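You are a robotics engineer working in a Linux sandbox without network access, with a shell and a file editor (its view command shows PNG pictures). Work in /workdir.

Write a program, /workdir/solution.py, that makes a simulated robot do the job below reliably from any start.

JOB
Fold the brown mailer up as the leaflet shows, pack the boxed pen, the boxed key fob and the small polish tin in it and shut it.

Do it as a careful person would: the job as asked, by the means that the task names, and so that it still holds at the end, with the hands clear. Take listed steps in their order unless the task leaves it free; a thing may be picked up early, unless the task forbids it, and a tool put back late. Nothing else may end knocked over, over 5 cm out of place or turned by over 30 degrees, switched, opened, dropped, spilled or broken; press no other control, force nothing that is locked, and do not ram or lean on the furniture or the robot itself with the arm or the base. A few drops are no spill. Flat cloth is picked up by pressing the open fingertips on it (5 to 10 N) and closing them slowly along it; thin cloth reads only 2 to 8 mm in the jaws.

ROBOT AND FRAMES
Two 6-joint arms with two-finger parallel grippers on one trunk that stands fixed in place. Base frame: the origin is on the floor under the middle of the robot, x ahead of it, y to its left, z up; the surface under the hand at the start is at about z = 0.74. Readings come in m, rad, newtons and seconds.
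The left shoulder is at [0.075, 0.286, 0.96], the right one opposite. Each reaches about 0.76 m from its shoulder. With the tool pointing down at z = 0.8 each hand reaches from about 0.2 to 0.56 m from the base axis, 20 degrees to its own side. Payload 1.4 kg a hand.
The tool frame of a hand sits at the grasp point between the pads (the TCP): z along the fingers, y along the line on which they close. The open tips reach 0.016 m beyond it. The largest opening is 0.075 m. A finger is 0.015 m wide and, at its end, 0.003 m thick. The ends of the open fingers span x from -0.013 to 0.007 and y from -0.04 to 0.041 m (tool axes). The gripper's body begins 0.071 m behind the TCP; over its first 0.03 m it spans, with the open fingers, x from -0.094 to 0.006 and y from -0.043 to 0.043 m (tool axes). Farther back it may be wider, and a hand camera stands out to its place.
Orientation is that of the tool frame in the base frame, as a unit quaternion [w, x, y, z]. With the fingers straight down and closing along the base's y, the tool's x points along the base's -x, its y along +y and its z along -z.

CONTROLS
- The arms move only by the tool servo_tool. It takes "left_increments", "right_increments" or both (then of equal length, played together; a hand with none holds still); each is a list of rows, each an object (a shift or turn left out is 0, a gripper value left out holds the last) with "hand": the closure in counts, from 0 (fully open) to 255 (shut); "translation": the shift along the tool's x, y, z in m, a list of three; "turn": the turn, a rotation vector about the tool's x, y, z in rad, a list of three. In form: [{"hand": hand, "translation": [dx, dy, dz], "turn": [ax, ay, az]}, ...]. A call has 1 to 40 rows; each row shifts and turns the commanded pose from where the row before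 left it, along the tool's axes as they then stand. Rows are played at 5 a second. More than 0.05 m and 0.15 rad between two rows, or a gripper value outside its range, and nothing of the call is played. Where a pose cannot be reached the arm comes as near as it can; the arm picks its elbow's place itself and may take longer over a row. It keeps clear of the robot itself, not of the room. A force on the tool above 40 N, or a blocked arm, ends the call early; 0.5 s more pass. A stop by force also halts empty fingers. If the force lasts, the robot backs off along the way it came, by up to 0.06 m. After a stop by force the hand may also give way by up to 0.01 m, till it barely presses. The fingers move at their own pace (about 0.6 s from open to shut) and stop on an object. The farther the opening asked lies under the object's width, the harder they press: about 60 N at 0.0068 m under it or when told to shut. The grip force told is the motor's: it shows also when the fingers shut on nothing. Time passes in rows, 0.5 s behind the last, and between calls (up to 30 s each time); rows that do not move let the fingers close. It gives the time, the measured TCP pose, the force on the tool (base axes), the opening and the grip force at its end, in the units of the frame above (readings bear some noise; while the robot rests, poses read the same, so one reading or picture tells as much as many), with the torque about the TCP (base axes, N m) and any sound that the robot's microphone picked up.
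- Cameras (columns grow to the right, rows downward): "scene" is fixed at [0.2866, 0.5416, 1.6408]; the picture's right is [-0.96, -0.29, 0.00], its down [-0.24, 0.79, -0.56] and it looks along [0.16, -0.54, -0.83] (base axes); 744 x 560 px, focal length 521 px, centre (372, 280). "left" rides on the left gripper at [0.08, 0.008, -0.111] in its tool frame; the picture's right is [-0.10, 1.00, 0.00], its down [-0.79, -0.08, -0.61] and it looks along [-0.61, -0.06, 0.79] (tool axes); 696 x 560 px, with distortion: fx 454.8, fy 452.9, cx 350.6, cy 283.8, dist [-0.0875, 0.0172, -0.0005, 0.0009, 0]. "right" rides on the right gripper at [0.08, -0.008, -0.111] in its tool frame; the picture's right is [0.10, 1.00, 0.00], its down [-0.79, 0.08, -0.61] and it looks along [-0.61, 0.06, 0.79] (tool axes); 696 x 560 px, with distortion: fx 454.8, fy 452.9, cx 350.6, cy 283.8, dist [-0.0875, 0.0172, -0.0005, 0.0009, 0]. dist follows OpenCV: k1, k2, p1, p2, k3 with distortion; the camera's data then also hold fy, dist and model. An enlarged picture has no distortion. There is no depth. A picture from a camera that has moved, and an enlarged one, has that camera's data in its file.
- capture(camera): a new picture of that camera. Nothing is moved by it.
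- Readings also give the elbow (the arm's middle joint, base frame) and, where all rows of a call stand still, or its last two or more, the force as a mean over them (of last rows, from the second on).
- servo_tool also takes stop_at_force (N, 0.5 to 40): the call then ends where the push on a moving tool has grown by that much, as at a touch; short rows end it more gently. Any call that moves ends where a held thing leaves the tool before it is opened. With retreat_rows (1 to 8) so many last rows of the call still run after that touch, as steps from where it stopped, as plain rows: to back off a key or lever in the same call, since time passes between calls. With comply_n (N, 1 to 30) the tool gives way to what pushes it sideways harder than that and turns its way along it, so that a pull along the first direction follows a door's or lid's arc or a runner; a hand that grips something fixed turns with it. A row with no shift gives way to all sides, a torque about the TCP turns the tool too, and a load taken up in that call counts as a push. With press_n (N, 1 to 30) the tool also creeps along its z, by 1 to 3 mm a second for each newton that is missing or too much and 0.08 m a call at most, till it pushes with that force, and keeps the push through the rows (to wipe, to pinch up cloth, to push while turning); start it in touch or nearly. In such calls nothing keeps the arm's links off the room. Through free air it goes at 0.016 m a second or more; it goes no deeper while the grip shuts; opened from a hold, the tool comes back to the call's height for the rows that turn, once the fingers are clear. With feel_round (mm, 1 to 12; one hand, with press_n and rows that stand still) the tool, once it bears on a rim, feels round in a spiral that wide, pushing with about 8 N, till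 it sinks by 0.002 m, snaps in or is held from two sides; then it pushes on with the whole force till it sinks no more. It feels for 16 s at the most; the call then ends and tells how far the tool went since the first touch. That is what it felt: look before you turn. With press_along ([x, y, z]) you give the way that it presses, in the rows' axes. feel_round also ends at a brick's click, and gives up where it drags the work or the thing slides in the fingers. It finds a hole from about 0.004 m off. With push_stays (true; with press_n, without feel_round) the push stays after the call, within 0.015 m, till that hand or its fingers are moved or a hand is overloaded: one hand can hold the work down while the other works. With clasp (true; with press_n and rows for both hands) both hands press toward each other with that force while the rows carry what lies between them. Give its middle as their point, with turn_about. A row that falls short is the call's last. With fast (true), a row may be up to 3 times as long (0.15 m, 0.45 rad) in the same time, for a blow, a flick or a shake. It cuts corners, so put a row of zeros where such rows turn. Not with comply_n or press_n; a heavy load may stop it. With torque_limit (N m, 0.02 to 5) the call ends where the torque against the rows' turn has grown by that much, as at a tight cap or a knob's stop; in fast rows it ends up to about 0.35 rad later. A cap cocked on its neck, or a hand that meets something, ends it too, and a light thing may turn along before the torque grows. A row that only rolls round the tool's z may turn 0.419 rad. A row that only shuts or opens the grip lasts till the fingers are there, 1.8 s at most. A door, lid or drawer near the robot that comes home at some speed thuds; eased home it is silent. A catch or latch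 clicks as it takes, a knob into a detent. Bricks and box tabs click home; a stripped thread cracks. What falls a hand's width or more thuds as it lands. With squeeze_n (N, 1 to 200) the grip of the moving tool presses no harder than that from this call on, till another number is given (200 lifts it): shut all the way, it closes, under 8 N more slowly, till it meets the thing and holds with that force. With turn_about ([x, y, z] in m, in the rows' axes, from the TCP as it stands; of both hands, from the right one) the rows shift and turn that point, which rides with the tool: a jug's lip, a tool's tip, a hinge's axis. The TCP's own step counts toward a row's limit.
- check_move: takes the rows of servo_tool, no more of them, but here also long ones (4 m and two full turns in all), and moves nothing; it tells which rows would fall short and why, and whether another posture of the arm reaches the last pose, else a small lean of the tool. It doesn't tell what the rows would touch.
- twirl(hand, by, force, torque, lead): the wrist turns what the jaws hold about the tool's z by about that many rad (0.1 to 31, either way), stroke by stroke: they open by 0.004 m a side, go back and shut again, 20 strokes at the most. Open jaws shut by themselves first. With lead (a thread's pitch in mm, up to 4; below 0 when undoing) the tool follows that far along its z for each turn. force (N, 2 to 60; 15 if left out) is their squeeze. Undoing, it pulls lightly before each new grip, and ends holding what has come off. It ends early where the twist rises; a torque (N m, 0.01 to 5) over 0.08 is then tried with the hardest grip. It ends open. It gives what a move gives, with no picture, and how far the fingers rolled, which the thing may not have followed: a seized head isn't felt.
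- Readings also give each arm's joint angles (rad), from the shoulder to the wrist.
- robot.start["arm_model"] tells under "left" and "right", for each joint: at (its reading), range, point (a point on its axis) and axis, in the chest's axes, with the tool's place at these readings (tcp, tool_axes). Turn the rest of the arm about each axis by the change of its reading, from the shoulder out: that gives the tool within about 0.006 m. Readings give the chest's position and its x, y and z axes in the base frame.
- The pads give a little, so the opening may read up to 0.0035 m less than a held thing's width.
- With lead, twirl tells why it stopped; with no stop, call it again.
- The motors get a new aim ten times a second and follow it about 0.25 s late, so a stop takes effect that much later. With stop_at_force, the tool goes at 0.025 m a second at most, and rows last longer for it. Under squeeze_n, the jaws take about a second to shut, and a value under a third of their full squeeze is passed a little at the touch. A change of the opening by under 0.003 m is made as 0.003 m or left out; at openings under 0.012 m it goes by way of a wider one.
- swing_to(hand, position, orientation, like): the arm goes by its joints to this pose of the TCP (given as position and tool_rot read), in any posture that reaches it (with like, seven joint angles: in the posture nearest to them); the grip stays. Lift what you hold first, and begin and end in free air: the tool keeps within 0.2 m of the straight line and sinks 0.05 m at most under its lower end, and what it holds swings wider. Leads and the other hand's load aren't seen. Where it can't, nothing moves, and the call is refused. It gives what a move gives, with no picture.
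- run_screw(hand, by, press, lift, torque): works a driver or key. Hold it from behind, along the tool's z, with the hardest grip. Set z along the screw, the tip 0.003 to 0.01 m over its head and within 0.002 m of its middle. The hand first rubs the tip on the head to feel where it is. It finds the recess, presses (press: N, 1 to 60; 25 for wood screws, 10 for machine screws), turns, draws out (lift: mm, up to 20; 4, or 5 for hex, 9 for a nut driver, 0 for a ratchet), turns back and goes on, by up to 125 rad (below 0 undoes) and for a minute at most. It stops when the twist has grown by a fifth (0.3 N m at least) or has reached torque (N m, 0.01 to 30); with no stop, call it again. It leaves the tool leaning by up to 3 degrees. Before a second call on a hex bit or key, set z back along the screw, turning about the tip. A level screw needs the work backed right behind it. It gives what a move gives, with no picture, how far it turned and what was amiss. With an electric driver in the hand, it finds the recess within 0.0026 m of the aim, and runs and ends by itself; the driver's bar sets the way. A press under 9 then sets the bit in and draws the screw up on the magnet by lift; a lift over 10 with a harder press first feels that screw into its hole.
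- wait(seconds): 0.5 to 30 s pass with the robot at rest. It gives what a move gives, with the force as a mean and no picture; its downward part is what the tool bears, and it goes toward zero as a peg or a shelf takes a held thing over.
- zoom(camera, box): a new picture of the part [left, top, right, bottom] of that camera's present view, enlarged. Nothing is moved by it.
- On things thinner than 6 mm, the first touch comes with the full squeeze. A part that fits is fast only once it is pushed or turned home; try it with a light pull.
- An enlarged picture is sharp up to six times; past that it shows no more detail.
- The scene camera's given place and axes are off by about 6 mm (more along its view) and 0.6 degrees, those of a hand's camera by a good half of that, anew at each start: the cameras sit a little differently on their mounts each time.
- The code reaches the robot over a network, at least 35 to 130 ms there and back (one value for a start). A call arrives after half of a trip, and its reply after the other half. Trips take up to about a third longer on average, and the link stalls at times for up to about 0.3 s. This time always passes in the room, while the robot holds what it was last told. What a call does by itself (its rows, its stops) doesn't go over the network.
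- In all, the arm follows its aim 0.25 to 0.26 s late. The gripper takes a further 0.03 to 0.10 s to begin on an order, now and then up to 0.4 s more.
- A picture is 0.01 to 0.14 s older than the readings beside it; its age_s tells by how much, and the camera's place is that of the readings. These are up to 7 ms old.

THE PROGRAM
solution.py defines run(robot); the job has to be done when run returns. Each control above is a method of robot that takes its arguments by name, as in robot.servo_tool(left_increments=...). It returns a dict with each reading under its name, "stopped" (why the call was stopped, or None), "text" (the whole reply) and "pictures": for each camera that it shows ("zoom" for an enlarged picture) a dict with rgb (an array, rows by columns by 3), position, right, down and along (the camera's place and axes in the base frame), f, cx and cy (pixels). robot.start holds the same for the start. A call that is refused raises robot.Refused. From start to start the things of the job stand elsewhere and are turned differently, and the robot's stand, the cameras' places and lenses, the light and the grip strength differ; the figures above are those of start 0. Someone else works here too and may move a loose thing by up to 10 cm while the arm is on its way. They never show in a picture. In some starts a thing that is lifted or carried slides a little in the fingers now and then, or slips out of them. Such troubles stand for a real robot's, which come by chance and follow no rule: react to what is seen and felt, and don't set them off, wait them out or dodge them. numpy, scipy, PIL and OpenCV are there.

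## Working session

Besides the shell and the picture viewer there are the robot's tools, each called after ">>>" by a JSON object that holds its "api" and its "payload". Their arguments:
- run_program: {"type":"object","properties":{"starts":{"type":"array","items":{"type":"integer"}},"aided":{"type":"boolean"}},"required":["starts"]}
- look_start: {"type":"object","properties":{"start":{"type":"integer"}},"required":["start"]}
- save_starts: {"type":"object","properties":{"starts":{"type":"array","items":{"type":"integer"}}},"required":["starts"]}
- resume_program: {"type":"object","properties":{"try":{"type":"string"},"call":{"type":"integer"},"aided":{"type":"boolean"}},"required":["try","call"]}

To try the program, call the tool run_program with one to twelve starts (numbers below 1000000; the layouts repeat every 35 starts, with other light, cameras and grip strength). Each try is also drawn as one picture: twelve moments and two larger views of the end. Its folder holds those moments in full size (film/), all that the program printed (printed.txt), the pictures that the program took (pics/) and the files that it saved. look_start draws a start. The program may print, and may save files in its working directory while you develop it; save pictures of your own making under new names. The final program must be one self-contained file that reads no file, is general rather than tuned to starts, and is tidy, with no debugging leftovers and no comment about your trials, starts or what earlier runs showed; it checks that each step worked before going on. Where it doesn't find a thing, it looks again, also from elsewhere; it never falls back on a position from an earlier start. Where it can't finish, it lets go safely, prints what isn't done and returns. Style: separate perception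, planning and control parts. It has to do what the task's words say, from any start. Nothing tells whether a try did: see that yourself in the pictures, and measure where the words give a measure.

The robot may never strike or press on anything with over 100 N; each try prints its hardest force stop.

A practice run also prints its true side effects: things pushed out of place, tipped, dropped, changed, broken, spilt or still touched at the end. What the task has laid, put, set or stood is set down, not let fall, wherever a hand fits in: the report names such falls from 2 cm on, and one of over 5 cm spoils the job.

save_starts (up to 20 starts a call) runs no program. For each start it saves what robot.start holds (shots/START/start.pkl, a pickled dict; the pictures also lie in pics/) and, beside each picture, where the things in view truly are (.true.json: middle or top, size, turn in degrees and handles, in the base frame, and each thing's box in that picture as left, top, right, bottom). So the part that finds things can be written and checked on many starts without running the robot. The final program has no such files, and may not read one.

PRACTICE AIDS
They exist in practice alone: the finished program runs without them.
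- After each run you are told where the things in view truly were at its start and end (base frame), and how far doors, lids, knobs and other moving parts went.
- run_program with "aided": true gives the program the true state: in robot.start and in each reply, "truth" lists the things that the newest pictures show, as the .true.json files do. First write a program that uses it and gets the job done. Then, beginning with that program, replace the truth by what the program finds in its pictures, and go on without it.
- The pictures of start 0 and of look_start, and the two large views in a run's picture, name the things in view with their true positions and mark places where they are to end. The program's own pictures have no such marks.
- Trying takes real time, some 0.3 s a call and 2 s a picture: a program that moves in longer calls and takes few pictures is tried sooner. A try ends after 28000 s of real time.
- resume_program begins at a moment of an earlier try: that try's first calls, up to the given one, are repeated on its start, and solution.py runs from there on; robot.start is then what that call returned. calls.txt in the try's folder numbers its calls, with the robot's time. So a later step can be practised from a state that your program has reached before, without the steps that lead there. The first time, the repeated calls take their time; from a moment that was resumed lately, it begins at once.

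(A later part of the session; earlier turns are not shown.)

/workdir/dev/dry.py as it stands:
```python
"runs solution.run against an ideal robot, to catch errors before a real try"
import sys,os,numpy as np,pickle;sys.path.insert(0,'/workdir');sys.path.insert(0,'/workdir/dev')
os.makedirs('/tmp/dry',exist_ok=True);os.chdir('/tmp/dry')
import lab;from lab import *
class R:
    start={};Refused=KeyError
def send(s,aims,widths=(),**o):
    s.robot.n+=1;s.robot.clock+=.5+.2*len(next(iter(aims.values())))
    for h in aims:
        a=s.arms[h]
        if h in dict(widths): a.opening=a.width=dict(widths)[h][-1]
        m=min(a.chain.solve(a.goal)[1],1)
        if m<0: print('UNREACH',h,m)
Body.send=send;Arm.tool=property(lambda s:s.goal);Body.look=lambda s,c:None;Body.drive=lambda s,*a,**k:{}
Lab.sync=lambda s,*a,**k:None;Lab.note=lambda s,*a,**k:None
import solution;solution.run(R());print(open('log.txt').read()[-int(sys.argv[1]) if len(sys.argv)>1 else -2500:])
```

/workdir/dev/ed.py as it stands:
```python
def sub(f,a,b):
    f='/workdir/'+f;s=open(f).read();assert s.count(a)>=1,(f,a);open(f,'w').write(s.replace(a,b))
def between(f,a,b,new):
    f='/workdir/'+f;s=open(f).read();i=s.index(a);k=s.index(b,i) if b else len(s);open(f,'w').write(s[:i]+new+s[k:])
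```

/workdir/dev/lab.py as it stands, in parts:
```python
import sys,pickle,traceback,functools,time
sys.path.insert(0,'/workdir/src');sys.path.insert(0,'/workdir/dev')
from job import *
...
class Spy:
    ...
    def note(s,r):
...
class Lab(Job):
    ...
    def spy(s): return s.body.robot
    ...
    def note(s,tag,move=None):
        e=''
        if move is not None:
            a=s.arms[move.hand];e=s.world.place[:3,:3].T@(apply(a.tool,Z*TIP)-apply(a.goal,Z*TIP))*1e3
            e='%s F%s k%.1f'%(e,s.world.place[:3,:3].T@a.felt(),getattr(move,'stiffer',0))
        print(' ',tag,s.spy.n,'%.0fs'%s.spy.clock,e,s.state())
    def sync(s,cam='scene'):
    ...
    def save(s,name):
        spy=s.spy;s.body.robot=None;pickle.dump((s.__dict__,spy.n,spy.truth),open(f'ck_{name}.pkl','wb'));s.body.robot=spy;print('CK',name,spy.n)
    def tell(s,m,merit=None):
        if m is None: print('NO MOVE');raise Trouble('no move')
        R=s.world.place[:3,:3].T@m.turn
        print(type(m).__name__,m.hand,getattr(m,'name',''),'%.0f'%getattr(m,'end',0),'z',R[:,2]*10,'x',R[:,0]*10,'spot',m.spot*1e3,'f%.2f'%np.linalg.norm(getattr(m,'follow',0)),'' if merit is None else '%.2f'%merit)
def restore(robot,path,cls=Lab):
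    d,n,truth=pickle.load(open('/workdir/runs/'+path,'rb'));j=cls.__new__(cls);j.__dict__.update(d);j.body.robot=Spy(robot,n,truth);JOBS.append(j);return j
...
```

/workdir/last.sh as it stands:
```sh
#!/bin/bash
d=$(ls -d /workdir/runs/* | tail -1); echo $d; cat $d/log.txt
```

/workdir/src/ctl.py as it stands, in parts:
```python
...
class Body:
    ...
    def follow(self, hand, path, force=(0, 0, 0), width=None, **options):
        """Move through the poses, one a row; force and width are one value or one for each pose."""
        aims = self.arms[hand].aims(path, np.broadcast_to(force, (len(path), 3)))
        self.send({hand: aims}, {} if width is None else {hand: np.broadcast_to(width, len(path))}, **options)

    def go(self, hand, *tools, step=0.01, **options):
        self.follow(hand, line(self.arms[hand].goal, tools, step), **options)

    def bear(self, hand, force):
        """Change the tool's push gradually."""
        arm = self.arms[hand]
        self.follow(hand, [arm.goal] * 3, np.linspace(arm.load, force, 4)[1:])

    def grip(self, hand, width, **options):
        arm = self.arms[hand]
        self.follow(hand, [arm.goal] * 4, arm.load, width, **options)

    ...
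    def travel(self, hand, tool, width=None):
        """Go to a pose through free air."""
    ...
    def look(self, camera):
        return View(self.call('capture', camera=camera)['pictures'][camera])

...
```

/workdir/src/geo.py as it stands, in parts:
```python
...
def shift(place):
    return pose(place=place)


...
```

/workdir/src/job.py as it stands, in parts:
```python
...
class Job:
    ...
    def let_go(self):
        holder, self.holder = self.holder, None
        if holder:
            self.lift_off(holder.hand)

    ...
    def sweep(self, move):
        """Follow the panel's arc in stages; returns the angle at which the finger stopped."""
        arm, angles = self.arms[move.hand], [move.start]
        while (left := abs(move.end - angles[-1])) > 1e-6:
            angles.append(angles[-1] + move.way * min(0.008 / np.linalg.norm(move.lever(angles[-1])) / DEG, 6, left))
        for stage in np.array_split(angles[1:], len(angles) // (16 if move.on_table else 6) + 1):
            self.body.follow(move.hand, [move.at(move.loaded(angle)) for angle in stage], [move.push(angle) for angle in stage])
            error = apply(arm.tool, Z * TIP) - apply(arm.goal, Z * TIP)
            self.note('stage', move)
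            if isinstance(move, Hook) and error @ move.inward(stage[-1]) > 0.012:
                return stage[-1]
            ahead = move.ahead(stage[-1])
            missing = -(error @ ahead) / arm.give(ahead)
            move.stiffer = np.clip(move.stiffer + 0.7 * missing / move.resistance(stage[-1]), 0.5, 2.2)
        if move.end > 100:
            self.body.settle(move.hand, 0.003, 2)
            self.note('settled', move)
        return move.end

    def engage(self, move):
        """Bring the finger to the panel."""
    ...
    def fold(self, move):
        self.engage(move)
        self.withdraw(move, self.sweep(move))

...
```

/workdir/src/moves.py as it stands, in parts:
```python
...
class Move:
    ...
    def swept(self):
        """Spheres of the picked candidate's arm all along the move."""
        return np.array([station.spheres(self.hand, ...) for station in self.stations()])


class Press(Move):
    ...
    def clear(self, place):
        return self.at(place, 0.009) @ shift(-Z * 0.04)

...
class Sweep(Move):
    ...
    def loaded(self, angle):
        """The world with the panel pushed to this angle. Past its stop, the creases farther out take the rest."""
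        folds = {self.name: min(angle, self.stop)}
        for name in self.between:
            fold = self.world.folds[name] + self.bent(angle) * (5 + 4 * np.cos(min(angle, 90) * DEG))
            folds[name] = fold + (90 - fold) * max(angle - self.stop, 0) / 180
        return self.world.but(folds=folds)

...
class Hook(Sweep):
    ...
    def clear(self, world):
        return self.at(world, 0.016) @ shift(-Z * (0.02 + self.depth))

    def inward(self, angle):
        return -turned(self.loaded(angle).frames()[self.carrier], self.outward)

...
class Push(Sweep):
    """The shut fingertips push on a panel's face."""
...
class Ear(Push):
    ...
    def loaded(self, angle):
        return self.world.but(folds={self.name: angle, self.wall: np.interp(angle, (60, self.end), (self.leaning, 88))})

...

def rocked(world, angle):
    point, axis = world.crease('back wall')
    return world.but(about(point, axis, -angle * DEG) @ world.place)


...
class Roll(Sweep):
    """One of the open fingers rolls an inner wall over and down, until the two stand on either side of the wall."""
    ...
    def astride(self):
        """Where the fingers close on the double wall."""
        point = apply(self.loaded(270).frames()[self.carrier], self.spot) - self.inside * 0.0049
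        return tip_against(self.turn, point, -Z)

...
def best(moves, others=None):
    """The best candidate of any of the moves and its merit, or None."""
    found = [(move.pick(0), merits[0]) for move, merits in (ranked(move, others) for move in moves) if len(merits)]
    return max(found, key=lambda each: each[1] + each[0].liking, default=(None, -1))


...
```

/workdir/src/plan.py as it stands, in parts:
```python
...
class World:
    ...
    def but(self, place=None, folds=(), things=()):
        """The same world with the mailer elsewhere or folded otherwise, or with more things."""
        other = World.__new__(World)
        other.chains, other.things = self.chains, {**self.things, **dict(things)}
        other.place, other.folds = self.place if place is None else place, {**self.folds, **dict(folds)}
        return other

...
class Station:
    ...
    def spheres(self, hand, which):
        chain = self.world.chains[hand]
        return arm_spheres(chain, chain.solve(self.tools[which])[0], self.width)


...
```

```bash
cd /workdir; cat > /tmp/e.py <<'EOF'
import sys;sys.path.insert(0,'/workdir/dev')
from ed import *
sub('src/moves.py','''def rocked(world, angle):''','''class Recline(Push):
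    """Bends the lid back, out of the way of the side walls."""

    def __init__(self, hand, world, end):
        super().__init__(hand, world, 'lid', 'lid', end, [(0.21, y * SIGN[hand]) for y in (0.04, 0.08, 0)])

    def relaxed(self, angle, share=1):
        return self.loaded(angle * (1 - 0.4 * share))

    def resistance(self, angle):
        return -0.6


def rocked(world, angle):''')
sub('src/job.py','''            if isinstance(move, Hook) and error @ move.inward(stage[-1]) > 0.012:
                return stage[-1]
''','''            if isinstance(move, Hook) and error @ move.inward(stage[-1]) > 0.012 or np.linalg.norm(error) > 0.028:
                return stage[-1]
''')
EOF
python3 /tmp/e.py
cat > solution.py <<'EOF'
import sys; sys.path.insert(0,'/workdir/dev')
from lab import *
@quiet
def run(robot):
    j=restore(robot,'060_start17/ck_steady.pkl');w=j.world;b=j.body
    held=j.holder.swept()[:2]
    m,q=best([Recline('right',w.but(),-40)],held);j.tell(m,q);j.fold(m);j.sync();j.note('lid');j.save('lid')
    m,q=best([Roll('right',w.but(),'right')],held);j.tell(m,q)
    j.engage(m);e=j.sweep(m)
    if e!=m.end: return
    b.go('right',m.astride(),step=.005);j.note('astride',m);j.m=m;j.save('astride')
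    a=j.arms['right']
    b.follow('right',[a.goal]*8,width=0,squeeze_n=10);j.note('pinch %.4f'%a.width,m)
    for f in (8,16,24):
        b.bear('right',-f*Z);j.note('down %d %.4f'%(f,a.width),m)
    b.look('right')
    b.bear('right',0*Z)
    b.grip('right',.035,squeeze_n=200);j.note('open',m)
    b.go('right',a.goal@shift(-Z*.08));j.sync('right');j.note('off')
EOF
python3 dev/dry.py
```

```text
Recline right lid -40 z [ 7.5  4.4 -5. ] x [ 3.  -8.9 -3.5] spot [210. -40.   3.] f0.63 0.71
CK lid 374
Roll right right outer wall 228 z [ 3.4  0.  -9.4] x [-9.4 -0.  -3.4] spot [   0. -231.    0.] f0.00 0.67
CK astride 386
real 2
```

>>> {"api": "resume_program", "payload": {"try": "runs/060_start17", "call": 366, "aided": true}}

```text
start 17: the program ran to its end; ended at 702 s after 37 calls; force stops 0; side effects: mb box left back ear is still touched; picture: runs/061_start17/film.png
truly, at the start (base frame, m): brown mailer middle [0.341, 0.09, 0.741], turned -69.0 degrees; boxed pen middle [0.413, -0.265, 0.766], turned -139.0 degrees; brown mailer inside top [0.345, 0.092, 0.743], turned -69.0 degrees; boxed key fob middle [0.37, -0.329, 0.766], turned -139.0 degrees; small polish tin middle [0.29, -0.226, 0.766], turned -139.0 degrees; brown mailer front wall middle [0.251, 0.055, 0.741], turned to 0.0 degrees (shut 90.0, open 0.0); order board middle [0.365, -0.267, 0.749], turned -139.0 degrees; brown mailer right front ear middle [0.299, -0.064, 0.741], turned to -0.0 degrees (shut 90.0, open 0.0); brown mailer right outer wall middle [0.392, -0.039, 0.741], turned to 0.0 degrees (shut 90.0, open 0.0); brown mailer left front ear middle [0.206, 0.174, 0.741], turned to -0.0 degrees (shut 90.0, open 0.0); brown mailer right inner wall middle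 [0.42, -0.111, 0.741], turned to 0.0 degrees (shut 90.0, open 0.0); brown mailer right wall top middle [0.406, -0.076, 0.741], turned to 0.0 degrees (shut 90.0, open 0.0); brown mailer back wall middle [0.432, 0.125, 0.741], turned to -0.0 degrees (shut 90.0, open 0.0); brown mailer left outer wall middle [0.291, 0.219, 0.741], turned to 0.0 degrees (shut 90.0, open 0.0); brown mailer right back ear middle [0.477, 0.006, 0.741], turned to 0.0 degrees (shut 90.0, open 0.0); brown mailer left wall top middle [0.276, 0.256, 0.741], turned to 0.0 degrees (shut 90.0, open 0.0)
truly, at the end (base frame, m): brown mailer middle [0.458, 0.144, 0.741], turned -70.0 degrees; boxed pen middle [0.413, -0.265, 0.766], turned -139.0 degrees; brown mailer inside top [0.462, 0.146, 0.743], turned -70.0 degrees; boxed key fob middle [0.37, -0.329, 0.766], turned -139.0 degrees; small polish tin middle [0.29, -0.226, 0.766], turned -139.0 degrees; brown mailer left back ear middle [0.455, 0.251, 0.775], turned to 87.4 degrees (shut 90.0, open 0.0); brown mailer right wall top middle [0.492, 0.048, 0.814], turned to 63.7 degrees (shut 90.0, open 0.0); brown mailer right front ear middle [0.456, 0.037, 0.778], turned to 89.3 degrees (shut 90.0, open 0.0); brown mailer right inner wall middle [0.485, 0.067, 0.785], turned to 88.5 degrees (shut 90.0, open 0.0); brown mailer left lid wing middle [0.475, 0.276, 0.873], turned to 1.3 degrees (shut 90.0, open 0.0); brown mailer left outer wall middle [0.412, 0.275, 0.742], turned to 0.3 degrees (shut 90.0, open 0.0); brown mailer right outer wall middle [0.493, 0.046, 0.777], turned to 88.5 degrees (shut 90.0, open 0.0); brown mailer right back ear middle [0.523, 0.061, 0.775], turned to 89.5 degrees (shut 90.0, open 0.0); brown mailer left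 wall top middle [0.399, 0.312, 0.742], turned to 0.0 degrees (shut 90.0, open 0.0); brown mailer right lid wing middle [0.555, 0.053, 0.873], turned to -1.4 degrees (shut 90.0, open 0.0); brown mailer back wall middle [0.515, 0.165, 0.777], turned to 91.2 degrees (shut 90.0, open 0.0)
truly, parts that move: brown mailer front wall turns from 90 (shut) to 0 (open) degrees: 0 at the start, 0 to 84.8 on the way, 84.3 at the end; brown mailer right front ear turns from 90 (shut) to 0 (open) degrees: -0 at the start, -0 to 89.6 on the way, 89.3 at the end; brown mailer right outer wall turns from 90 (shut) to 0 (open) degrees: 0 at the start, 0 to 89.9 on the way, 88.5 at the end; brown mailer left front ear turns from 90 (shut) to 0 (open) degrees: -0 at the start, -0 to 88.8 on the way, 79.8 at the end; brown mailer right inner wall turns from 90 (shut) to 0 (open) degrees: 0 at the start, 0 to 110.5 on the way, 88.5 at the end; brown mailer right wall top turns from 90 (shut) to 0 (open) degrees: 0 at the start, 0 to 80.3 on the way, 63.7 at the end; brown mailer back wall turns from 90 (shut) to 0 (open) degrees: -0 at the start, -0 to 92.2 on the way, 91.2 at the end; brown mailer left outer wall turns from 90 (shut) to 0 (open) degrees: 0 at the start, 0 to 0.3 on the way, 0.3 at the end
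```

```bash
cd /workdir; ./last.sh | cut -c1-190
```

```text
/workdir/runs/061_start17
Recline right lid -40 z [ 7.5  4.4 -5. ] x [ 3.  -8.9 -3.5] spot [210. -40.   3.] f0.63 0.71
  in 372 653s [-0.7  1.6  2.4] F[ 1.7  0.4 -0.5] k1.0 (0.430 0.151 0.741 y6 t0) FW=84 BW=92 L=8 LFE=83 LBE=87 RFE=87 RBE=88 ROW~49
  stage 373 655s [-3.7  0.9  2.8] F[ 2.9  1.2 -2.5] k1.0 (0.437 0.148 0.741 y10 t0) FW=84 BW=92 L=-11 LFE=82 LBE=87 RFE~87 RBE=88 ROW~46 RWT~6
  stage 374 656s [-4.3 -3.5 -4.4] F[ 0.8  0.1 -0.1] k2.2 (0.458 0.144 0.741 y20 t0) FW=85 BW=92 L=-9 LFE=79 LBE=84 RFE=87 RBE=88 ROW~46 RWT~6
  off 376 660s [-0.6 -0.3 -4.2] F[ 2.9  1.4 -2.7] k2.2 (0.458 0.144 0.741 y20 t0) FW=85 BW=92 L=-2 LFE=79 LBE=84 RFE=87 RBE=88 ROW~46 RWT~6
  lid 377 660s  (0.458 0.144 0.741 y20 t0) FW=85 BW=92 L=-2 LFE=79 LBE=84 RFE~87 RBE~88 ROW~46 RWT~6
CK lid 377
Roll right right outer wall 228 z [ 4.2 -0.  -9.1] x [-9.1 -0.  -4.2] spot [   0. -231.    0.] f0.00 0.40
  in 383 671s [ 0.4 -2.6  2.4] F[ 0.9  0.5 -1.6] k1.0 (0.458 0.144 0.741 y20 t0) FW=85 BW=92 L=-2 LFE=80 LBE=84 RFE~87 RBE~88 ROW~43 RWT=22 RIW=3
  stage 384 673s [0.6 2.5 3.6] F[-0.2  0.2 -0.2] k1.0 (0.458 0.144 0.742 y20 t0) FW=85 BW=92 L~-2 LFE=80 LBE=84 RFE~87 RBE~88 ROW=66 RWT=22 RIW=3
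  stage 385 675s [ 0.1 -2.7  1.5] F[-0.6  0.8  0.3] k0.5 (0.458 0.144 0.742 y20 t0) FW~86 BW~92 L~-2 LFE=80 LBE=84 RFE=88 RBE=89 RLWg=-3 ROW=78 RWT=26 RIW=5
  stage 386 676s [-0.4 -4.2  1.6] F[-0.1  1.9 -0.7] k0.8 (0.458 0.144 0.742 y20 t0) FW~85 BW~92 L~-3 LFE=80 LBE=85 RFE=88 RBE=89 RLWg=-5 ROW=83 RWT=36 RIW=10
  stage 387 678s [ 0.  -5.2  3.1] F[ 0.3  1.8 -3.5] k1.0 (0.458 0.144 0.741 y20 t0) FW~85 BW~91 L~-3 LFE=80 LBE=85 RFE=89 RBE=89 RLWg=-4 ROW=84 RWT=51 RIW=15
  stage 388 680s [ 0.4 -4.2 -0.4] F[-0.8  0.6 -1.6] k1.3 (0.458 0.144 0.741 y20 t0) FW~85 BW~91 L~-2 LFE=80 LBE=85 RFE=89 RBE=89 ROW=84 RWT=80 RIW=15
  stage 389 681s [ 1.  -3.8  2.5] F[-0.6 -0.  -2.9] k1.3 (0.458 0.144 0.741 y20 t0) FW~85 BW~91 L~-2 LFE=80 LBE=85 RFE=89 RBE=89 ROW=85 RWT=80 RIW=38
  stage 390 683s [ 1.6 -2.8  4.1] F[-1.2 -1.9  1.2] k1.3 (0.458 0.144 0.741 y20 t0) FW~85 BW~91 L~-2 LFE=80 LBE=86 RFE=89 RBE=89 ROW=87 RWT=71 RIW=70
  settled 392 684s [ 1.5 -2.2  3.5] F[-1.5 -0.8  1.1] k1.4 (0.458 0.144 0.741 y20 t0) FW~85 BW~91 L~-2 LFE=80 LBE=86 RFE=89 RBE=89 ROW=87 RWT=72 RIW=70
  astride 393 686s [3.3 4.3 8.3] F[ 0.1 -0.8 -0.9] k1.4 (0.458 0.144 0.741 y20 t0) FW~85 BW~91 L~-2 LFE=80 LBE=86 RFE=89 RBE=89 ROW=87 RWT=72 RIW=68
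CK astride 393
  pinch 0.0142 394 692s [3.  1.9 4.6] F[-0.6  0.5 -1. ] k1.4 (0.458 0.144 0.741 y20 t0) FW~85 BW~91 L~-2 LFE=80 LBE=86 RFE=90 RBE=90 ROW=90 RWT=72 RIW=102
  down 8 0.0123 395 693s [4.8 1.6 5.8] F[-0.7  0.2 -8.4] k1.4 (0.458 0.144 0.741 y20 t0) FW~85 BW~91 L~-2 LFE=80 LBE=86 RFE=90 RBE=90 ROW=90 RWT=70 RIW=106
  down 16 0.0111 396 694s [ -2.2   1.1 -14.8] F[ -2.7  -1.3 -10.4] k1.4 (0.458 0.144 0.741 y20 t0) FW=85 BW~91 L~-3 LFE=80 LBE=87 RFE=90 RBE=90 ROW=90 RWT=69 RIW=109
  down 24 0.0107 397 696s [ -2.6   1.1 -15.2] F[ -1.9  -1.  -18.9] k1.4 (0.458 0.144 0.741 y20 t0) FW=85 BW~91 L~-3 LFE=80 LBE=87 RFE=90 RBE=90 ROW=90 RWT=69 RIW=109
  open 400 700s [ -5.5   0.9 -20. ] F[-0.2 -0.6 -4. ] k1.4 (0.458 0.144 0.741 y20 t0) FW=84 BW=91 LFE~80 LBE=87 RFE=89 RBE=90 ROW=89 RWT=68 RIW=98
  off 403 702s  (0.458 0.144 0.741 y20 t0) FW~83 BW=91 L~-2 LFE~80 LBE=87 RFE=89 RBE=90 ROW=88 RWT=64 RIW=89
real 91
```

```bash
cd /workdir; ls runs/061_start17/pics | tail; cat dev/mont.py; python3 dev/mont.py /tmp/m.png 2 696 $(ls runs/061_start17/pics/*right*.png | tail -2)
```

```text
430_scene.json
430_scene.png
452_right.json
452_right.png
456_right.json
456_right.png
457_scene.json
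457_scene.png
import sys,glob
from PIL import Image,ImageDraw
# usage: mont.py out cols width files...
out,cols,w=sys.argv[1],int(sys.argv[2]),int(sys.argv[3]); fs=sys.argv[4:]
ims=[Image.open(f).convert('RGB') for f in fs]; h=int(w*ims[0].size[1]/ims[0].size[0])
W=Image.new('RGB',(cols*w,((len(ims)+cols-1)//cols)*h))
for k,i in enumerate(ims):
    i=i.resize((w,h),Image.LANCZOS); ImageDraw.Draw(i).text((3,3),fs[k].split('/')[-1][:-4],fill=(255,255,0)); W.paste(i,((k%cols)*w,(k//cols)*h))
W.save(out)
```

View /tmp/m.png

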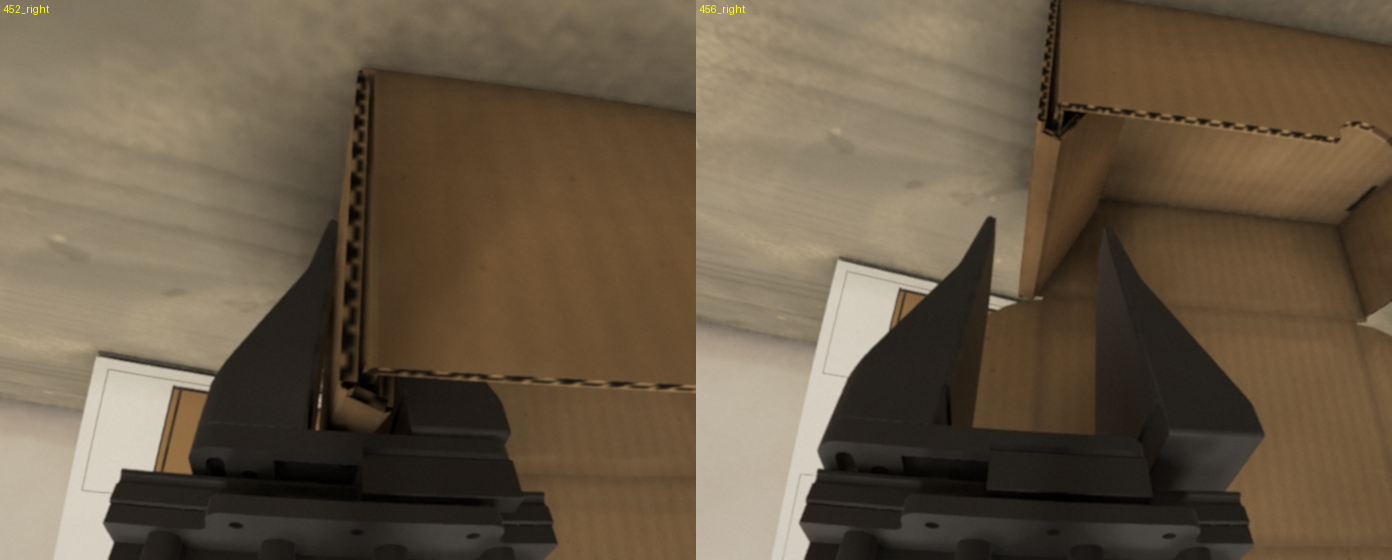

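```bash
cd /workdir; cat > solution.py <<'EOF'
import sys; sys.path.insert(0,'/workdir/dev')
from lab import *
@quiet
def run(robot):
    j=restore(robot,'061_start17/ck_astride.pkl');w=j.world;b=j.body;m=j.m
    a=j.arms['right'];l=j.arms['left'];u=w.place[:3,0]
    for k in range(3):
        b.go('left',shift(-u*.005)@l.goal,step=.001,force=l.load);j.note('left',j.holder)
    b.follow('left',[l.goal]*8,l.load,np.linspace(l.opening,.012,8));j.note('closer',j.holder)
    b.follow('right',[a.goal]*8,width=0,squeeze_n=10);j.note('pinch %.4f'%a.width,m)
    print(j.spy.last.keys());print(j.spy.last['text'][:600])
    b.follow('right',[a.goal]*8,width=0,squeeze_n=25);j.note('pinch %.4f'%a.width,m)
    b.look('right')
    b.follow('right',[a.goal]*8,width=0,squeeze_n=50);j.note('pinch %.4f'%a.width,m)
    b.grip('right',.035,squeeze_n=200);j.note('open',m)
    b.go('right',a.goal@shift(-Z*.08));j.sync('right');j.note('off')
EOF

```

```text
(no output)
```

>>> {"api": "resume_program", "payload": {"try": "runs/061_start17", "call": 393, "aided": true}}

```text
start 17: the program ran to its end; ended at 708 s after 12 calls; force stops 0; side effects: mb box left back ear is still touched; picture: runs/062_start17/film.png
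truly, at the start (base frame, m): brown mailer middle [0.341, 0.09, 0.741], turned -69.0 degrees; boxed pen middle [0.413, -0.265, 0.766], turned -139.0 degrees; brown mailer inside top [0.345, 0.092, 0.743], turned -69.0 degrees; boxed key fob middle [0.37, -0.329, 0.766], turned -139.0 degrees; small polish tin middle [0.29, -0.226, 0.766], turned -139.0 degrees; brown mailer front wall middle [0.251, 0.055, 0.741], turned to 0.0 degrees (shut 90.0, open 0.0); order board middle [0.365, -0.267, 0.749], turned -139.0 degrees; brown mailer right front ear middle [0.299, -0.064, 0.741], turned to -0.0 degrees (shut 90.0, open 0.0); brown mailer right outer wall middle [0.392, -0.039, 0.741], turned to 0.0 degrees (shut 90.0, open 0.0); brown mailer left front ear middle [0.206, 0.174, 0.741], turned to -0.0 degrees (shut 90.0, open 0.0); brown mailer right inner wall middle [0.42, -0.111, 0.741], turned to 0.0 degrees (shut 90.0, open 0.0); brown mailer right wall top middle [0.406, -0.076, 0.741], turned to 0.0 degrees (shut 90.0, open 0.0); brown mailer back wall middle [0.432, 0.125, 0.741], turned to -0.0 degrees (shut 90.0, open 0.0); brown mailer left outer wall middle [0.291, 0.219, 0.741], turned to 0.0 degrees (shut 90.0, open 0.0); brown mailer right back ear middle [0.477, 0.006, 0.741], turned to 0.0 degrees (shut 90.0, open 0.0); brown mailer left wall top middle [0.276, 0.256, 0.741], turned to 0.0 degrees (shut 90.0, open 0.0)
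truly, at the end (base frame, m): brown mailer middle [0.458, 0.144, 0.742], turned -70.0 degrees; boxed pen middle [0.413, -0.265, 0.766], turned -139.0 degrees; brown mailer inside top [0.462, 0.146, 0.743], turned -70.0 degrees; boxed key fob middle [0.37, -0.329, 0.766], turned -139.0 degrees; small polish tin middle [0.29, -0.226, 0.766], turned -139.0 degrees; brown mailer left back ear middle [0.454, 0.255, 0.775], turned to 79.2 degrees (shut 90.0, open 0.0); brown mailer left front ear middle [0.386, 0.232, 0.778], turned to 76.4 degrees (shut 90.0, open 0.0); brown mailer right wall top middle [0.492, 0.049, 0.815], turned to 64.7 degrees (shut 90.0, open 0.0); brown mailer right front ear middle [0.457, 0.038, 0.779], turned to 89.4 degrees (shut 90.0, open 0.0); brown mailer left outer wall middle [0.411, 0.275, 0.742], turned to 0.2 degrees (shut 90.0, open 0.0); brown mailer right inner wall middle [0.486, 0.067, 0.785], turned to 89.4 degrees (shut 90.0, open 0.0); brown mailer right outer wall middle [0.493, 0.047, 0.778], turned to 88.9 degrees (shut 90.0, open 0.0); brown mailer left lid wing middle [0.474, 0.277, 0.873], turned to 1.3 degrees (shut 90.0, open 0.0); brown mailer left wall top middle [0.398, 0.312, 0.742], turned to 0.0 degrees (shut 90.0, open 0.0); brown mailer right lid wing middle [0.555, 0.054, 0.873], turned to -1.4 degrees (shut 90.0, open 0.0); brown mailer front wall middle [0.397, 0.123, 0.777], turned to 84.3 degrees (shut 90.0, open 0.0)
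truly, parts that move: brown mailer front wall turns from 90 (shut) to 0 (open) degrees: 0 at the start, 0 to 84.8 on the way, 84.3 at the end; brown mailer right front ear turns from 90 (shut) to 0 (open) degrees: -0 at the start, -0 to 89.6 on the way, 89.4 at the end; brown mailer right outer wall turns from 90 (shut) to 0 (open) degrees: 0 at the start, 0 to 90 on the way, 88.9 at the end; brown mailer left front ear turns from 90 (shut) to 0 (open) degrees: -0 at the start, -0 to 83.3 on the way, 76.4 at the end; brown mailer right inner wall turns from 90 (shut) to 0 (open) degrees: 0 at the start, 0 to 111.1 on the way, 89.4 at the end; brown mailer right wall top turns from 90 (shut) to 0 (open) degrees: 0 at the start, 0 to 80.3 on the way, 64.7 at the end; brown mailer back wall turns from 90 (shut) to 0 (open) degrees: -0 at the start, -0 to 92.2 on the way, 92.2 at the end; brown mailer left outer wall turns from 90 (shut) to 0 (open) degrees: 0 at the start, 0 to 0.2 on the way, 0.2 at the end
```

```bash
cd /workdir; ./last.sh | cut -c1-390
```

```text
/workdir/runs/062_start17
  left 394 687s [5.2 2.7 0.5] F[ -0.7  -0.8 -15.1] k0.0 (0.458 0.144 0.741 y20 t0) FW~85 BW~91 L~-2 LFE=80 LBE=85 RFE=89 RBE=89 ROW=87 RWT=72 RIW=68
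  left 395 689s [ 9.7  4.  -0.2] F[ -1.4  -0.6 -14.4] k0.0 (0.458 0.144 0.741 y20 t0) FW~85 BW~91 LFE=78 LBE=83 RFE=89 RBE=89 ROW=87 RWT=72 RIW=68
  left 396 691s [13.7  6.2 -1.4] F[ -2.   -0.9 -13.9] k0.0 (0.458 0.144 0.741 y20 t0) FW~86 BW~91 L~-2 LFE=76 LBE=80 RFE=89 RBE=89 ROW=87 RWT=72 RIW=68
  closer 397 693s [14.   7.8 -4.3] F[ -2.9  -0.3 -12.8] k0.0 (0.458 0.144 0.741 y20 t0) FW~85 BW~91 L~-2 LFE=76 LBE=79 RFE=89 RBE=89 ROW=87 RWT=72 RIW=67
  pinch 0.0137 398 699s [3.1 1.7 4.3] F[ 0.6  0.9 -1.7] k1.4 (0.458 0.144 0.741 y20 t0) FW~85 BW~91 L~-2 LFE=76 LBE=79 RFE=90 RBE=90 ROW=90 RWT=71 RIW=103
dict_keys(['stopped', 'text', 'clock', 'left_position', 'left_tool_rot', 'left_force', 'left_mean force', 'left_ft_torque', 'left_width', 'left_grip_force', 'left_joint angles', 'left_elbow', 'right_position', 'right_tool_rot', 'right_force', 'right_mean force', 'right_ft_torque', 'right_width', 'right_grip_force', 'right_joint angles', 'right_elbow', "right joints allow a turn about the
clock: 699.4
left_position: [0.4161, 0.252, 0.8177]
left_tool_rot: [0.152, 0.764, -0.528, 0.338]
left_force: [1.1, 0.9, 11.8]
left_mean force: [1.14, 0.4, 11.28]
left_ft_torque: [-0.02, -0.27, -0.04]
left_width: 0.0138
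left_grip_force: 1.8
left_joint angles: [-0.274, 0.49, 0.0, 2.323, 0.077, 0.845, 1.754]
left_elbow: [0.199, 0.3388, 1.1929]
right_position: [0.4887, 0.053, 0.7836]
right_tool_rot: [0.22, -0.165, 0.961, 0.035]
right_force: [-1.9, -2.0, 4.5]
right_mean force: [-0.91, -1.18, 3.53]
right_ft_torque: [0.09, -0.08, -0.04]
right_width: 0.0137
right_grip_force: 6.3
right_joint angles: [0
  pinch 0.0088 399 702s [2.8 0.5 4.1] F[ 0.8  1.2 -2.1] k1.4 (0.458 0.145 0.741 y20 t0) FW~85 BW~91 L~-2 LFE=76 LBE=79 RFE=90 RBE=90 ROW=90 RWT=69 RIW=111
  pinch 0.0085 401 704s [2.9 0.5 4.1] F[ 0.8  1.2 -2.1] k1.4 (0.458 0.145 0.741 y20 t0) FW~85 BW~91 L~-2 LFE=76 LBE=79 RFE=90 RBE=90 ROW=90 RWT=69 RIW=111
  open 402 706s [ 0.6  2.3 -0.9] F[ 0.5 -0.3  0.5] k1.4 (0.458 0.145 0.741 y20 t0) FW=84 BW~91 L~-2 LFE=76 LBE=79 RFE=90 RBE=90 ROW=89 RWT=67 RIW=96
  off 405 708s  (0.458 0.144 0.742 y20 t0) FW=84 BW~91 L~-2 LFE=76 LBE=79 RFE=89 RBE~90 ROW=89 RWT=65 RIW=89
real 30
```

```bash
cd /workdir; cat > solution.py <<'EOF'
import sys; sys.path.insert(0,'/workdir/dev')
from lab import *
@quiet
def run(robot):
    j=restore(robot,'061_start17/ck_astride.pkl');w=j.world;b=j.body;m=j.m
    a=j.arms['right'];l=j.arms['left'];u=w.place[:3,0]
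    b.follow('right',[a.goal]*8,width=0,squeeze_n=20);j.note('pinch %.4f'%a.width,m)
    w.folds=m.loaded(270).folds
    j.let_go();j.sync();j.note('left off')
    p,q=best([Push('left',w.but(),'front wall','front wall',95,[(-.118,y) for y in (-.04,-.02,.02,.04)])],a.spheres());j.tell(p,q)
    b.travel('left',p.clear(p.world),0,)
    b.go('left',p.at(p.world,.015),p.at(p.world));j.note('at',p)
    for f in (3,6,10,14):
        b.bear('left',u*f);j.note('push %d'%f,p);b.look('scene');j.note('   ')
    j.p=p;j.save('pushed')
    b.look('right')
    b.grip('right',.016);j.note('looser %.4f'%a.width,m)
    b.follow('right',[a.goal]*8,width=0,squeeze_n=25);j.note('pinch %.4f'%a.width,m)
    b.grip('right',.035,squeeze_n=200);j.note('open',m)
    b.go('right',a.goal@shift(-Z*.08));j.sync('right');j.note('off')
EOF
python3 dev/dry.py
```

```text
Push left front wall 95 z [ 7.5 -5.4 -3.8] x [-0.6  5.3 -8.5] spot [-118.  -40.    0.] f0.41 0.70
CK pushed 402
real 3
```

>>> {"api": "resume_program", "payload": {"try": "runs/061_start17", "call": 393, "aided": true}}

```text
start 17: the program ran to its end; ended at 721 s after 21 calls; force stops 0; side effects: mb box right side is still touched; mb box right inner is still touched; picture: runs/063_start17/film.png
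truly, at the start (base frame, m): brown mailer middle [0.341, 0.09, 0.741], turned -69.0 degrees; boxed pen middle [0.413, -0.265, 0.766], turned -139.0 degrees; brown mailer inside top [0.345, 0.092, 0.743], turned -69.0 degrees; boxed key fob middle [0.37, -0.329, 0.766], turned -139.0 degrees; small polish tin middle [0.29, -0.226, 0.766], turned -139.0 degrees; brown mailer front wall middle [0.251, 0.055, 0.741], turned to 0.0 degrees (shut 90.0, open 0.0); order board middle [0.365, -0.267, 0.749], turned -139.0 degrees; brown mailer right front ear middle [0.299, -0.064, 0.741], turned to -0.0 degrees (shut 90.0, open 0.0); brown mailer right outer wall middle [0.392, -0.039, 0.741], turned to 0.0 degrees (shut 90.0, open 0.0); brown mailer left front ear middle [0.206, 0.174, 0.741], turned to -0.0 degrees (shut 90.0, open 0.0); brown mailer right inner wall middle [0.42, -0.111, 0.741], turned to 0.0 degrees (shut 90.0, open 0.0); brown mailer right wall top middle [0.406, -0.076, 0.741], turned to 0.0 degrees (shut 90.0, open 0.0); brown mailer back wall middle [0.432, 0.125, 0.741], turned to -0.0 degrees (shut 90.0, open 0.0); brown mailer left outer wall middle [0.291, 0.219, 0.741], turned to 0.0 degrees (shut 90.0, open 0.0); brown mailer right back ear middle [0.477, 0.006, 0.741], turned to 0.0 degrees (shut 90.0, open 0.0); brown mailer left wall top middle [0.276, 0.256, 0.741], turned to 0.0 degrees (shut 90.0, open 0.0)
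truly, at the end (base frame, m): brown mailer middle [0.445, 0.116, 0.769], turned -74.0 degrees; boxed pen middle [0.413, -0.265, 0.766], turned -139.0 degrees; brown mailer inside top [0.448, 0.117, 0.771], turned -74.0 degrees; boxed key fob middle [0.37, -0.329, 0.766], turned -139.0 degrees; small polish tin middle [0.29, -0.226, 0.766], turned -139.0 degrees; brown mailer right wall top middle [0.469, 0.031, 0.86], turned to 54.0 degrees (shut 90.0, open 0.0); brown mailer right inner wall middle [0.463, 0.051, 0.832], turned to 86.1 degrees (shut 90.0, open 0.0); brown mailer right outer wall middle [0.471, 0.023, 0.824], turned to 87.3 degrees (shut 90.0, open 0.0); brown mailer right front ear middle [0.434, 0.017, 0.824], turned to 89.1 degrees (shut 90.0, open 0.0); brown mailer front wall middle [0.381, 0.104, 0.804], turned to 84.8 degrees (shut 90.0, open 0.0); brown mailer right back ear middle [0.507, 0.038, 0.824], turned to 89.0 degrees (shut 90.0, open 0.0); brown mailer back wall middle [0.507, 0.14, 0.804], turned to 82.6 degrees (shut 90.0, open 0.0); brown mailer left front ear middle [0.379, 0.211, 0.786], turned to 79.8 degrees (shut 90.0, open 0.0); brown mailer lid middle [0.515, 0.161, 0.896], turned to -0.8 degrees (shut 90.0, open 0.0); brown mailer right lid wing middle [0.548, 0.049, 0.918], turned to -1.4 degrees (shut 90.0, open 0.0); brown mailer left back ear middle [0.452, 0.232, 0.786], turned to 80.6 degrees (shut 90.0, open 0.0)
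truly, parts that move: brown mailer front wall turns from 90 (shut) to 0 (open) degrees: 0 at the start, 0 to 91.1 on the way, 84.8 at the end; brown mailer right front ear turns from 90 (shut) to 0 (open) degrees: -0 at the start, -0 to 89.7 on the way, 89.1 at the end; brown mailer right outer wall turns from 90 (shut) to 0 (open) degrees: 0 at the start, 0 to 90.1 on the way, 87.3 at the end; brown mailer left front ear turns from 90 (shut) to 0 (open) degrees: -0 at the start, -0 to 79.8 on the way, 79.8 at the end; brown mailer right inner wall turns from 90 (shut) to 0 (open) degrees: 0 at the start, 0 to 112.5 on the way, 86.1 at the end; brown mailer right wall top turns from 90 (shut) to 0 (open) degrees: 0 at the start, 0 to 71.8 on the way, 54 at the end; brown mailer back wall turns from 90 (shut) to 0 (open) degrees: -0 at the start, -0 to 91.2 on the way, 82.6 at the end; brown mailer left outer wall turns from 90 (shut) to 0 (open) degrees: 0 at the start, 0 to 0 on the way, 0 at the end
```

```bash
cd /workdir; ./last.sh | cut -c1-190
```

```text
/workdir/runs/063_start17
  pinch 0.0087 394 692s [2.9 0.1 4.7] F[-0.5  0.8 -1.2] k1.4 (0.458 0.144 0.741 y20 t0) FW=85 BW~91 LFE=80 LBE=86 RFE=90 RBE~89 ROW=90 RWT=69 RIW=111
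  left off 397 695s  (0.458 0.145 0.741 y20 t0) FW=85 BW~91 LFE=80 LBE=81 RFE=90 RBE=90 ROW=90 RWT=69 RIW=111
Push left front wall 95 z [ 7.5 -5.4 -3.8] x [-0.6  5.3 -8.5] spot [-118.  -40.    0.] f0.41 0.70
  at 399 708s [ 0.1 -0.8  3. ] F[ 0.9 -0.5 -1.5] k1.0 (0.458 0.145 0.741 y20 t0) FW=85 BW=91 L=-2 LFE=80 LBE=81 RFE=90 RBE=90 ROW=90 RWT=69 RIW=111
  push 3 400 709s [ 2.8 -1.3  3.5] F[0.1 2.1 1.3] k1.0 (0.459 0.145 0.741 y20 t0) FW=87 BW=91 L=-2 LFE=80 LBE=81 RFE=90 RBE=90 ROW=90 RWT=69 RIW=111
      401 709s  (0.459 0.145 0.741 y20 t0) FW=87 BW=91 L=-2 LFE=80 LBE=81 RFE=90 RBE=90 ROW=90 RWT=69 RIW=111
  push 6 402 710s [6.3 0.7 4.6] F[ 2.5 -0.2  1.5] k1.0 (0.460 0.146 0.742 y19 t0) FW=89 BW=91 L=-2 LFE=80 LBE=81 RFE=90 RBE=90 ROW=90 RWT=68 RIW=112
      403 710s  (0.460 0.146 0.742 y19 t0) FW=89 BW=91 L=-2 LFE=80 LBE=81 RFE=90 RBE=90 ROW=90 RWT=68 RIW=112
  push 10 404 711s [15.1  7.2  8.6] F[3.4 0.1 0.6] k1.0 (0.467 0.151 0.743 y19 t1) FW=91 BW=91 L=-2 LFE=80 LBE=81 RFE=90 RBE=90 ROW=90 RWT=68 RIW=112
      405 711s  (0.467 0.151 0.743 y19 t1) FW=91 BW=91 L=-2 LFE=80 LBE=81 RFE=90 RBE=90 ROW=90 RWT=68 RIW=112
  push 14 406 712s [25.2 10.9 17.1] F[4.2 0.4 0.4] k1.0 (0.478 0.158 0.747 y18 t3) FW=91 BW=91 L=-2 LFE=80 LBE=81 RFE=90 RBE=90 ROW=90 RWT=68 RIW=112
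      407 712s  (0.478 0.158 0.747 y18 t3) FW=91 BW=91 L=-2 LFE=80 LBE=81 RFE=90 RBE=90 ROW=90 RWT=68 RIW=112
CK pushed 407
  looser 0.0159 409 714s [11.   3.2  5.1] F[-0.9 -0.5  0.2] k1.4 (0.478 0.153 0.741 y13 t0) FW=91 BW=82 LFE=80 LBE=81 RFE=90 RBE=90 ROW=90 RWT=67 RIW=107
  pinch 0.0087 410 717s [9.4 2.8 4. ] F[ 0.5 -0.1 -3.6] k1.4 (0.467 0.152 0.742 y19 t0) FW=86 BW=83 LFE=80 LBE=81 RFE=90 RBE=90 ROW=90 RWT=67 RIW=112
  open 411 718s [6.5 4.1 3.4] F[-0.2 -0.5  0.3] k1.4 (0.468 0.146 0.741 y19 t0) FW=85 BW=83 LFE=80 LBE=81 RFE=89 RBE=89 ROW=89 RWT=63 RIW=95
  off 414 720s  (0.445 0.116 0.769 y16 t11) FW=85 BW=83 LFE=80 LBE=81 RFE=89 RBE=89 ROW=87 RWT=54 RIW=86
real 59
```

```bash
cd /workdir; for r in 053 054; do echo == $r; grep -E "stage|astride|pinch|settled" runs/${r}_start17/log.txt | sed -E 's/\[[^]]*\]//; s/\([^)]*\)//; s/ L[FB]E[=~][0-9]+//g' | cut -c1-150; done
```

```text
== 053
  stage 372 648s  F[ 0.5  0.4 -1.2] k1.0  FW=88 BW=81 L=7 RFE=88 RBE=85 ROW=69 RWT=24 RIW=4
  stage 373 650s  F[ 0.   0.5 -1.1] k0.5  FW=88 BW=81 L=7 RFE=90 RBE=90 ROW=90 RWT=24 RIW=4
  stage 374 652s  F[ 1.6  1.6 -2. ] k0.5  FW=88 BW=81 L=7 RFE=90 RBE=90 ROW=90 RWT=42 RIW=12
  stage 375 654s  F[ 0.2  0.6 -1.9] k0.7  FW=88 BW=81 L=7 RFE=90 RBE=91 ROW=90 RWT=52 RIW=24
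  stage 376 656s  F[-0.5 -0.1 -1.1] k0.9  FW=88 BW=81 L=7 RFE=90 RBE=90 ROW=89 RWT=70 RIW=35
  stage 377 657s  F[ 1.8  0.9 -3.9] k1.1  FW=88 BW=81 L=7 RFE=90 RBE=93 ROW=90 RWT=73 RIW=51
    self.body.follow for angle in stage],
== 054
  stage 372 648s  F[-0.2  0.1 -0.3] k1.0  FW=92 BW=70 L~9 RFE=89 RBE=81 ROW=69 RWT=24 RIW=4
  stage 373 650s  F[-0.3  0.4 -0.1] k0.5  FW=92 BW=70 L~9 RFE=89 RBE=88 ROW=86 RWT=25 RIW=4
  stage 374 651s  F[ 0.5  1.3 -1.5] k0.5  FW=92 BW=70 L~9 RFE=90 RBE=93 ROW=90 RWT=35 RIW=9
  stage 375 653s  F[-0.2  0.7 -1.4] k0.7  FW=92 BW=70 L~9 RFE=90 RBE=98 ROW=90 RWT=53 RIW=13
  stage 376 655s  F[ 0.1  0.2 -2.7] k1.0  FW=92 BW=70 L~9 RFE=90 RBE=97 ROW=90 RWT=51 RIW=43
  stage 377 656s  F[ 1.8  0.5 -7.7] k1.2  FW=92 BW=70 L~9 RFE=100 RBE=95 ROW=91 RWT=38 RIW=73
  stage 378 658s  F[ 1.2 -3.3 -5.8] k1.6  FW=91 BW=70 L~9 RFE=102 RBE=94 ROW=91 RWT=29 RIW=92
  settled 380 659s  F[ 3.2 -4.6 -9.3] k2.2  FW=91 BW=70 L~9 RFE=102 RBE=93 ROW=91 RWT=26 RIW=98
  astride 382 661s  F[ 0.7 -2.1 -1.4] k2.2  FW=91 BW=70 L~9 RFE=90 RBE=92 ROW=90 RWT=26 RIW=96
  pinch 0.0511 383 665s  F[ 1.4 -0.6 -4.7] k2.2  FW=91 BW=71 L~9 RFE=90 RBE=91 ROW=90 RWT=21 RIW=106
```

```bash
cd /workdir; sed -E 's/ L[FB]E[=~][0-9]+//g' runs/046_start17/log.txt | cut -c1-150 | tail -48
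```

```text
  in 204 374s [ 0.4 -0.2  3.7] F[ 1.8  0.3 -2.7] k1.0 (0.407 0.144 0.742 y13 t0) FW=78 BW~79 L~8 LFE=-3 RFE=-3
  stage 205 376s [0.7 0.5 3.6] F[ 2.2  0.2 -1.9] k1.0 (0.407 0.144 0.742 y13 t0) FW=107 BW~79 L~8 LFE=-3 RFE=-3
  stage 206 378s [0.9 1.  3.8] F[ 2.6  0.  -3.4] k1.1 (0.407 0.144 0.742 y13 t0) FW=135 BW=78 L~10 LFE=-3 RFE=-3
  stage 207 379s [-1.7  3.4  9.2] F[  5.8  -0.1 -10.4] k1.7 (0.428 0.151 0.741 y7 t0) FW=143 BW=76 L~9 LFE=-11 RFE=-11
  settled 209 381s [0.6 2.3 3.6] F[  8.8  -0.9 -16.3] k2.2 (0.428 0.151 0.741 y7 t0) FW=148 BW=76 L~9 LFE=-22 RFE=-22
  off 211 385s [0.8 1.6 0.7] F[-0.5 -0.2  0.2] k2.2 (0.428 0.151 0.742 y7 t0) FW=84 BW=76 L~10 LFE=-8 RFE=-8
CK front 213
Press left  0 z [ 2.4 -5.6 -7.9] x [-9.7 -2.  -1.5] spot [-10. -30.   3.] f  0.45
Push right right back ear 154 z [ 1.3  6.4 -7.5] x [-8.2  5.   2.8] spot [ 115. -135.    0.] f 0.3 
  in 224 406s [-0.9 -2.7 -4.5] F[-0.1  0.3 -1.1] k1.0 (0.428 0.151 0.741 y7 t0) FW=84 BW=76 L=10 LFE=-8 RFE=-8 RBE=4
  stage 225 408s [-5.1 -0.  -3.9] F[-0.8  1.4 -0.3] k1.0 (0.428 0.151 0.741 y7 t0) FW=84 BW=79 L=6 LFE=-8 RFE=-8 RBE=37
  stage 226 410s [-4.4 -0.6 -5.2] F[ 0.1  1.8 -0.4] k0.8 (0.428 0.151 0.741 y7 t0) FW=84 BW=79 L=6 LFE=-8 RFE=-8 RBE=65
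  stage 227 412s [-2.  -0.3 -5.1] F[ 1.2  2.4 -1.5] k0.8 (0.428 0.151 0.741 y7 t0) FW=84 BW=77 L=6 LFE=-8 RFE=-8 RBE=97
  stage 228 413s [0.6 4.4 1.3] F[ 1.5  1.8 -4. ] k0.8 (0.428 0.151 0.741 y7 t0) FW=84 BW=62 L=6 LFE=-8 RFE=-8 RBE=123
  stage 229 415s [3.6 0.2 6. ] F[ 1.1  0.9 -1.8] k0.5 (0.428 0.151 0.741 y7 t0) FW=83 BW=56 L=6 LFE=-8 RFE=-8 RBE=137
  settled 231 416s [ 0.7 -1.1 -2.3] F[ 1.   1.2 -2.8] k0.5 (0.428 0.151 0.741 y7 t0) FW=83 BW=56 L=6 LFE=-8 RFE=-8 RBE=138
  off 233 420s [-0.5  0.3 -4.5] F[-0.9 -1.1  1.4] k0.5 (0.428 0.151 0.741 y7 t0) FW=83 BW=56 L=6 LFE=-8 RFE=-8 RBE=75
Push right right front ear 154 z [ 3.1  5.4 -7.8] x [-3.  -7.3 -6.2] spot [-115. -135.    0.] f 0.3 
  in 239 430s [-1.   0.9  2.2] F[ 0.  -0.1 -0.4] k1.0 (0.428 0.151 0.741 y7 t0) FW=83 BW=56 L=6 LFE=-8 RFE=-5 RBE=75
  stage 240 432s [9.3 7.5 9.8] F[ 0.6 -0.3 -0.1] k1.0 (0.428 0.151 0.741 y7 t0) FW=106 BW=56 L=6 LFE=-8 RFE=4 RBE=75
  stage 241 434s [-7.6  1.8  1.3] F[ 1.7  1.5 -2.1] k0.5 (0.428 0.151 0.742 y7 t0) FW=108 BW=56 L=6 LFE=-8 RFE=5 RBE=75
  stage 242 435s [-16.1  -1.3  -1.6] F[ 1.9  1.3 -0.9] k0.6 (0.428 0.151 0.741 y7 t0) FW=108 BW=56 L=6 LFE=-8 RFE=5 RBE=75
  stage 243 437s [-14.1  -1.7  -0.5] F[ 1.3  1.7 -1.8] k0.7 (0.428 0.151 0.741 y7 t0) FW=108 BW=56 L=6 LFE=-8 RBE=75
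  stage 244 438s [-8.3  0.3  0.8] F[ 0.1  0.3 -0.2] k0.5 (0.428 0.151 0.741 y7 t0) FW=105 BW=56 L=6 LFE=-8 RBE=75
  settled 246 440s [-5.9  1.5  0.2] F[ 0.8  0.6 -1.9] k0.5 (0.428 0.151 0.741 y7 t0) FW=107 BW=56 L=6 LFE=-8 RBE=75
  off 248 444s [-1.3  4.8 -1.2] F[ 0.1 -1.  -0.4] k0.5 (0.428 0.151 0.741 y7 t0) FW=84 BW=56 L=6 LFE=-8 RBE=75
Press left  0 z [ 1.7 -3.9 -9.1] x [-8.6 -5.1  0.6] spot [ 10. -80.   3.] f  0.31
Push right right front ear 174 z [-2.3  5.4 -8.1] x [-6.1  5.7  5.5] spot [-115. -135.    0.] f 0.0 
  in 263 470s [-3.4  0.3  0.4] F[ 0.5 -0.3  0.6] k1.0 (0.428 0.151 0.741 y7 t0) FW=87 BW=56 L=6 LFE=-8 RFE=9 RBE=75
  stage 264 472s [-1.1 -1.1  1.9] F[ 1.4  1.1 -0. ] k1.0 (0.428 0.151 0.741 y7 t0) FW=97 BW=56 L=6 LFE=-8 RFE=17 RBE=75
  stage 265 473s [-15.6 -10.5   1. ] F[ 3.   5.1 -2. ] k1.1 (0.428 0.151 0.742 y7 t0) FW=97 BW=56 L=6 LFE=-8 RFE=17 RBE=75
  stage 266 475s [-21.6 -22.5   1. ] F[ 3.  11.7 -3.2] k2.2 (0.429 0.153 0.742 y6 t0) FW=97 BW=56 L=6 LFE=-8 RFE=18 RBE=75
  stage 267 476s [-18.9 -30.8   2. ] F[ 2.  15.6 -6.6] k2.2 (0.433 0.159 0.741 y5 t0) FW=97 BW=57 L=6 LFE=-8 RFE=18 RBE=75
  stage 268 478s [-20.4  -4.6  13.7] F[ 0.3  5.8 -4.5] k2.2 (0.437 0.164 0.741 y2 t0) FW=91 BW=57 L=6 LFE=-8 RFE=3 RBE=75
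  stage 269 480s [-13.4 -11.2  15. ] F[ 0.5  7.1 -7.2] k1.2 (0.437 0.164 0.741 y2 t0) FW=86 BW=57 L=6 LFE=-8 RFE=2 RBE=75
  settled 271 481s [-10.8  -8.1  14.3] F[  4.5  16.5 -15.2] k0.6 (0.439 0.165 0.741 y1 t0) FW=88 BW=57 L=6 LFE=-8 RFE=2 RBE=75
  off 273 485s [-2.2  2.2 -4.3] F[-0.1 -1.1  0.7] k0.6 (0.440 0.165 0.741 y0 t0) FW=84 BW=58 L=6 LFE=-8 RFE=3 RBE=75
CK fail 275
  File "solution.py", line 9, in run
    for n in ('right back ear','right front ear','left back ear','left front ear'): j.crease(n,ear_moves,75,85)
                                                                                    ~~~~~~~~^^^^^^^^^^^^^^^^^^^
  File "/workdir/src/job.py", line 138, in crease
    move = self.brace(moves(self.world, name, peak))
  File "/workdir/src/job.py", line 124, in brace
    raise Trouble(f'no way to fold the {options[0][0].name}')
geo.Trouble: no way to fold the right front ear

real 308
```

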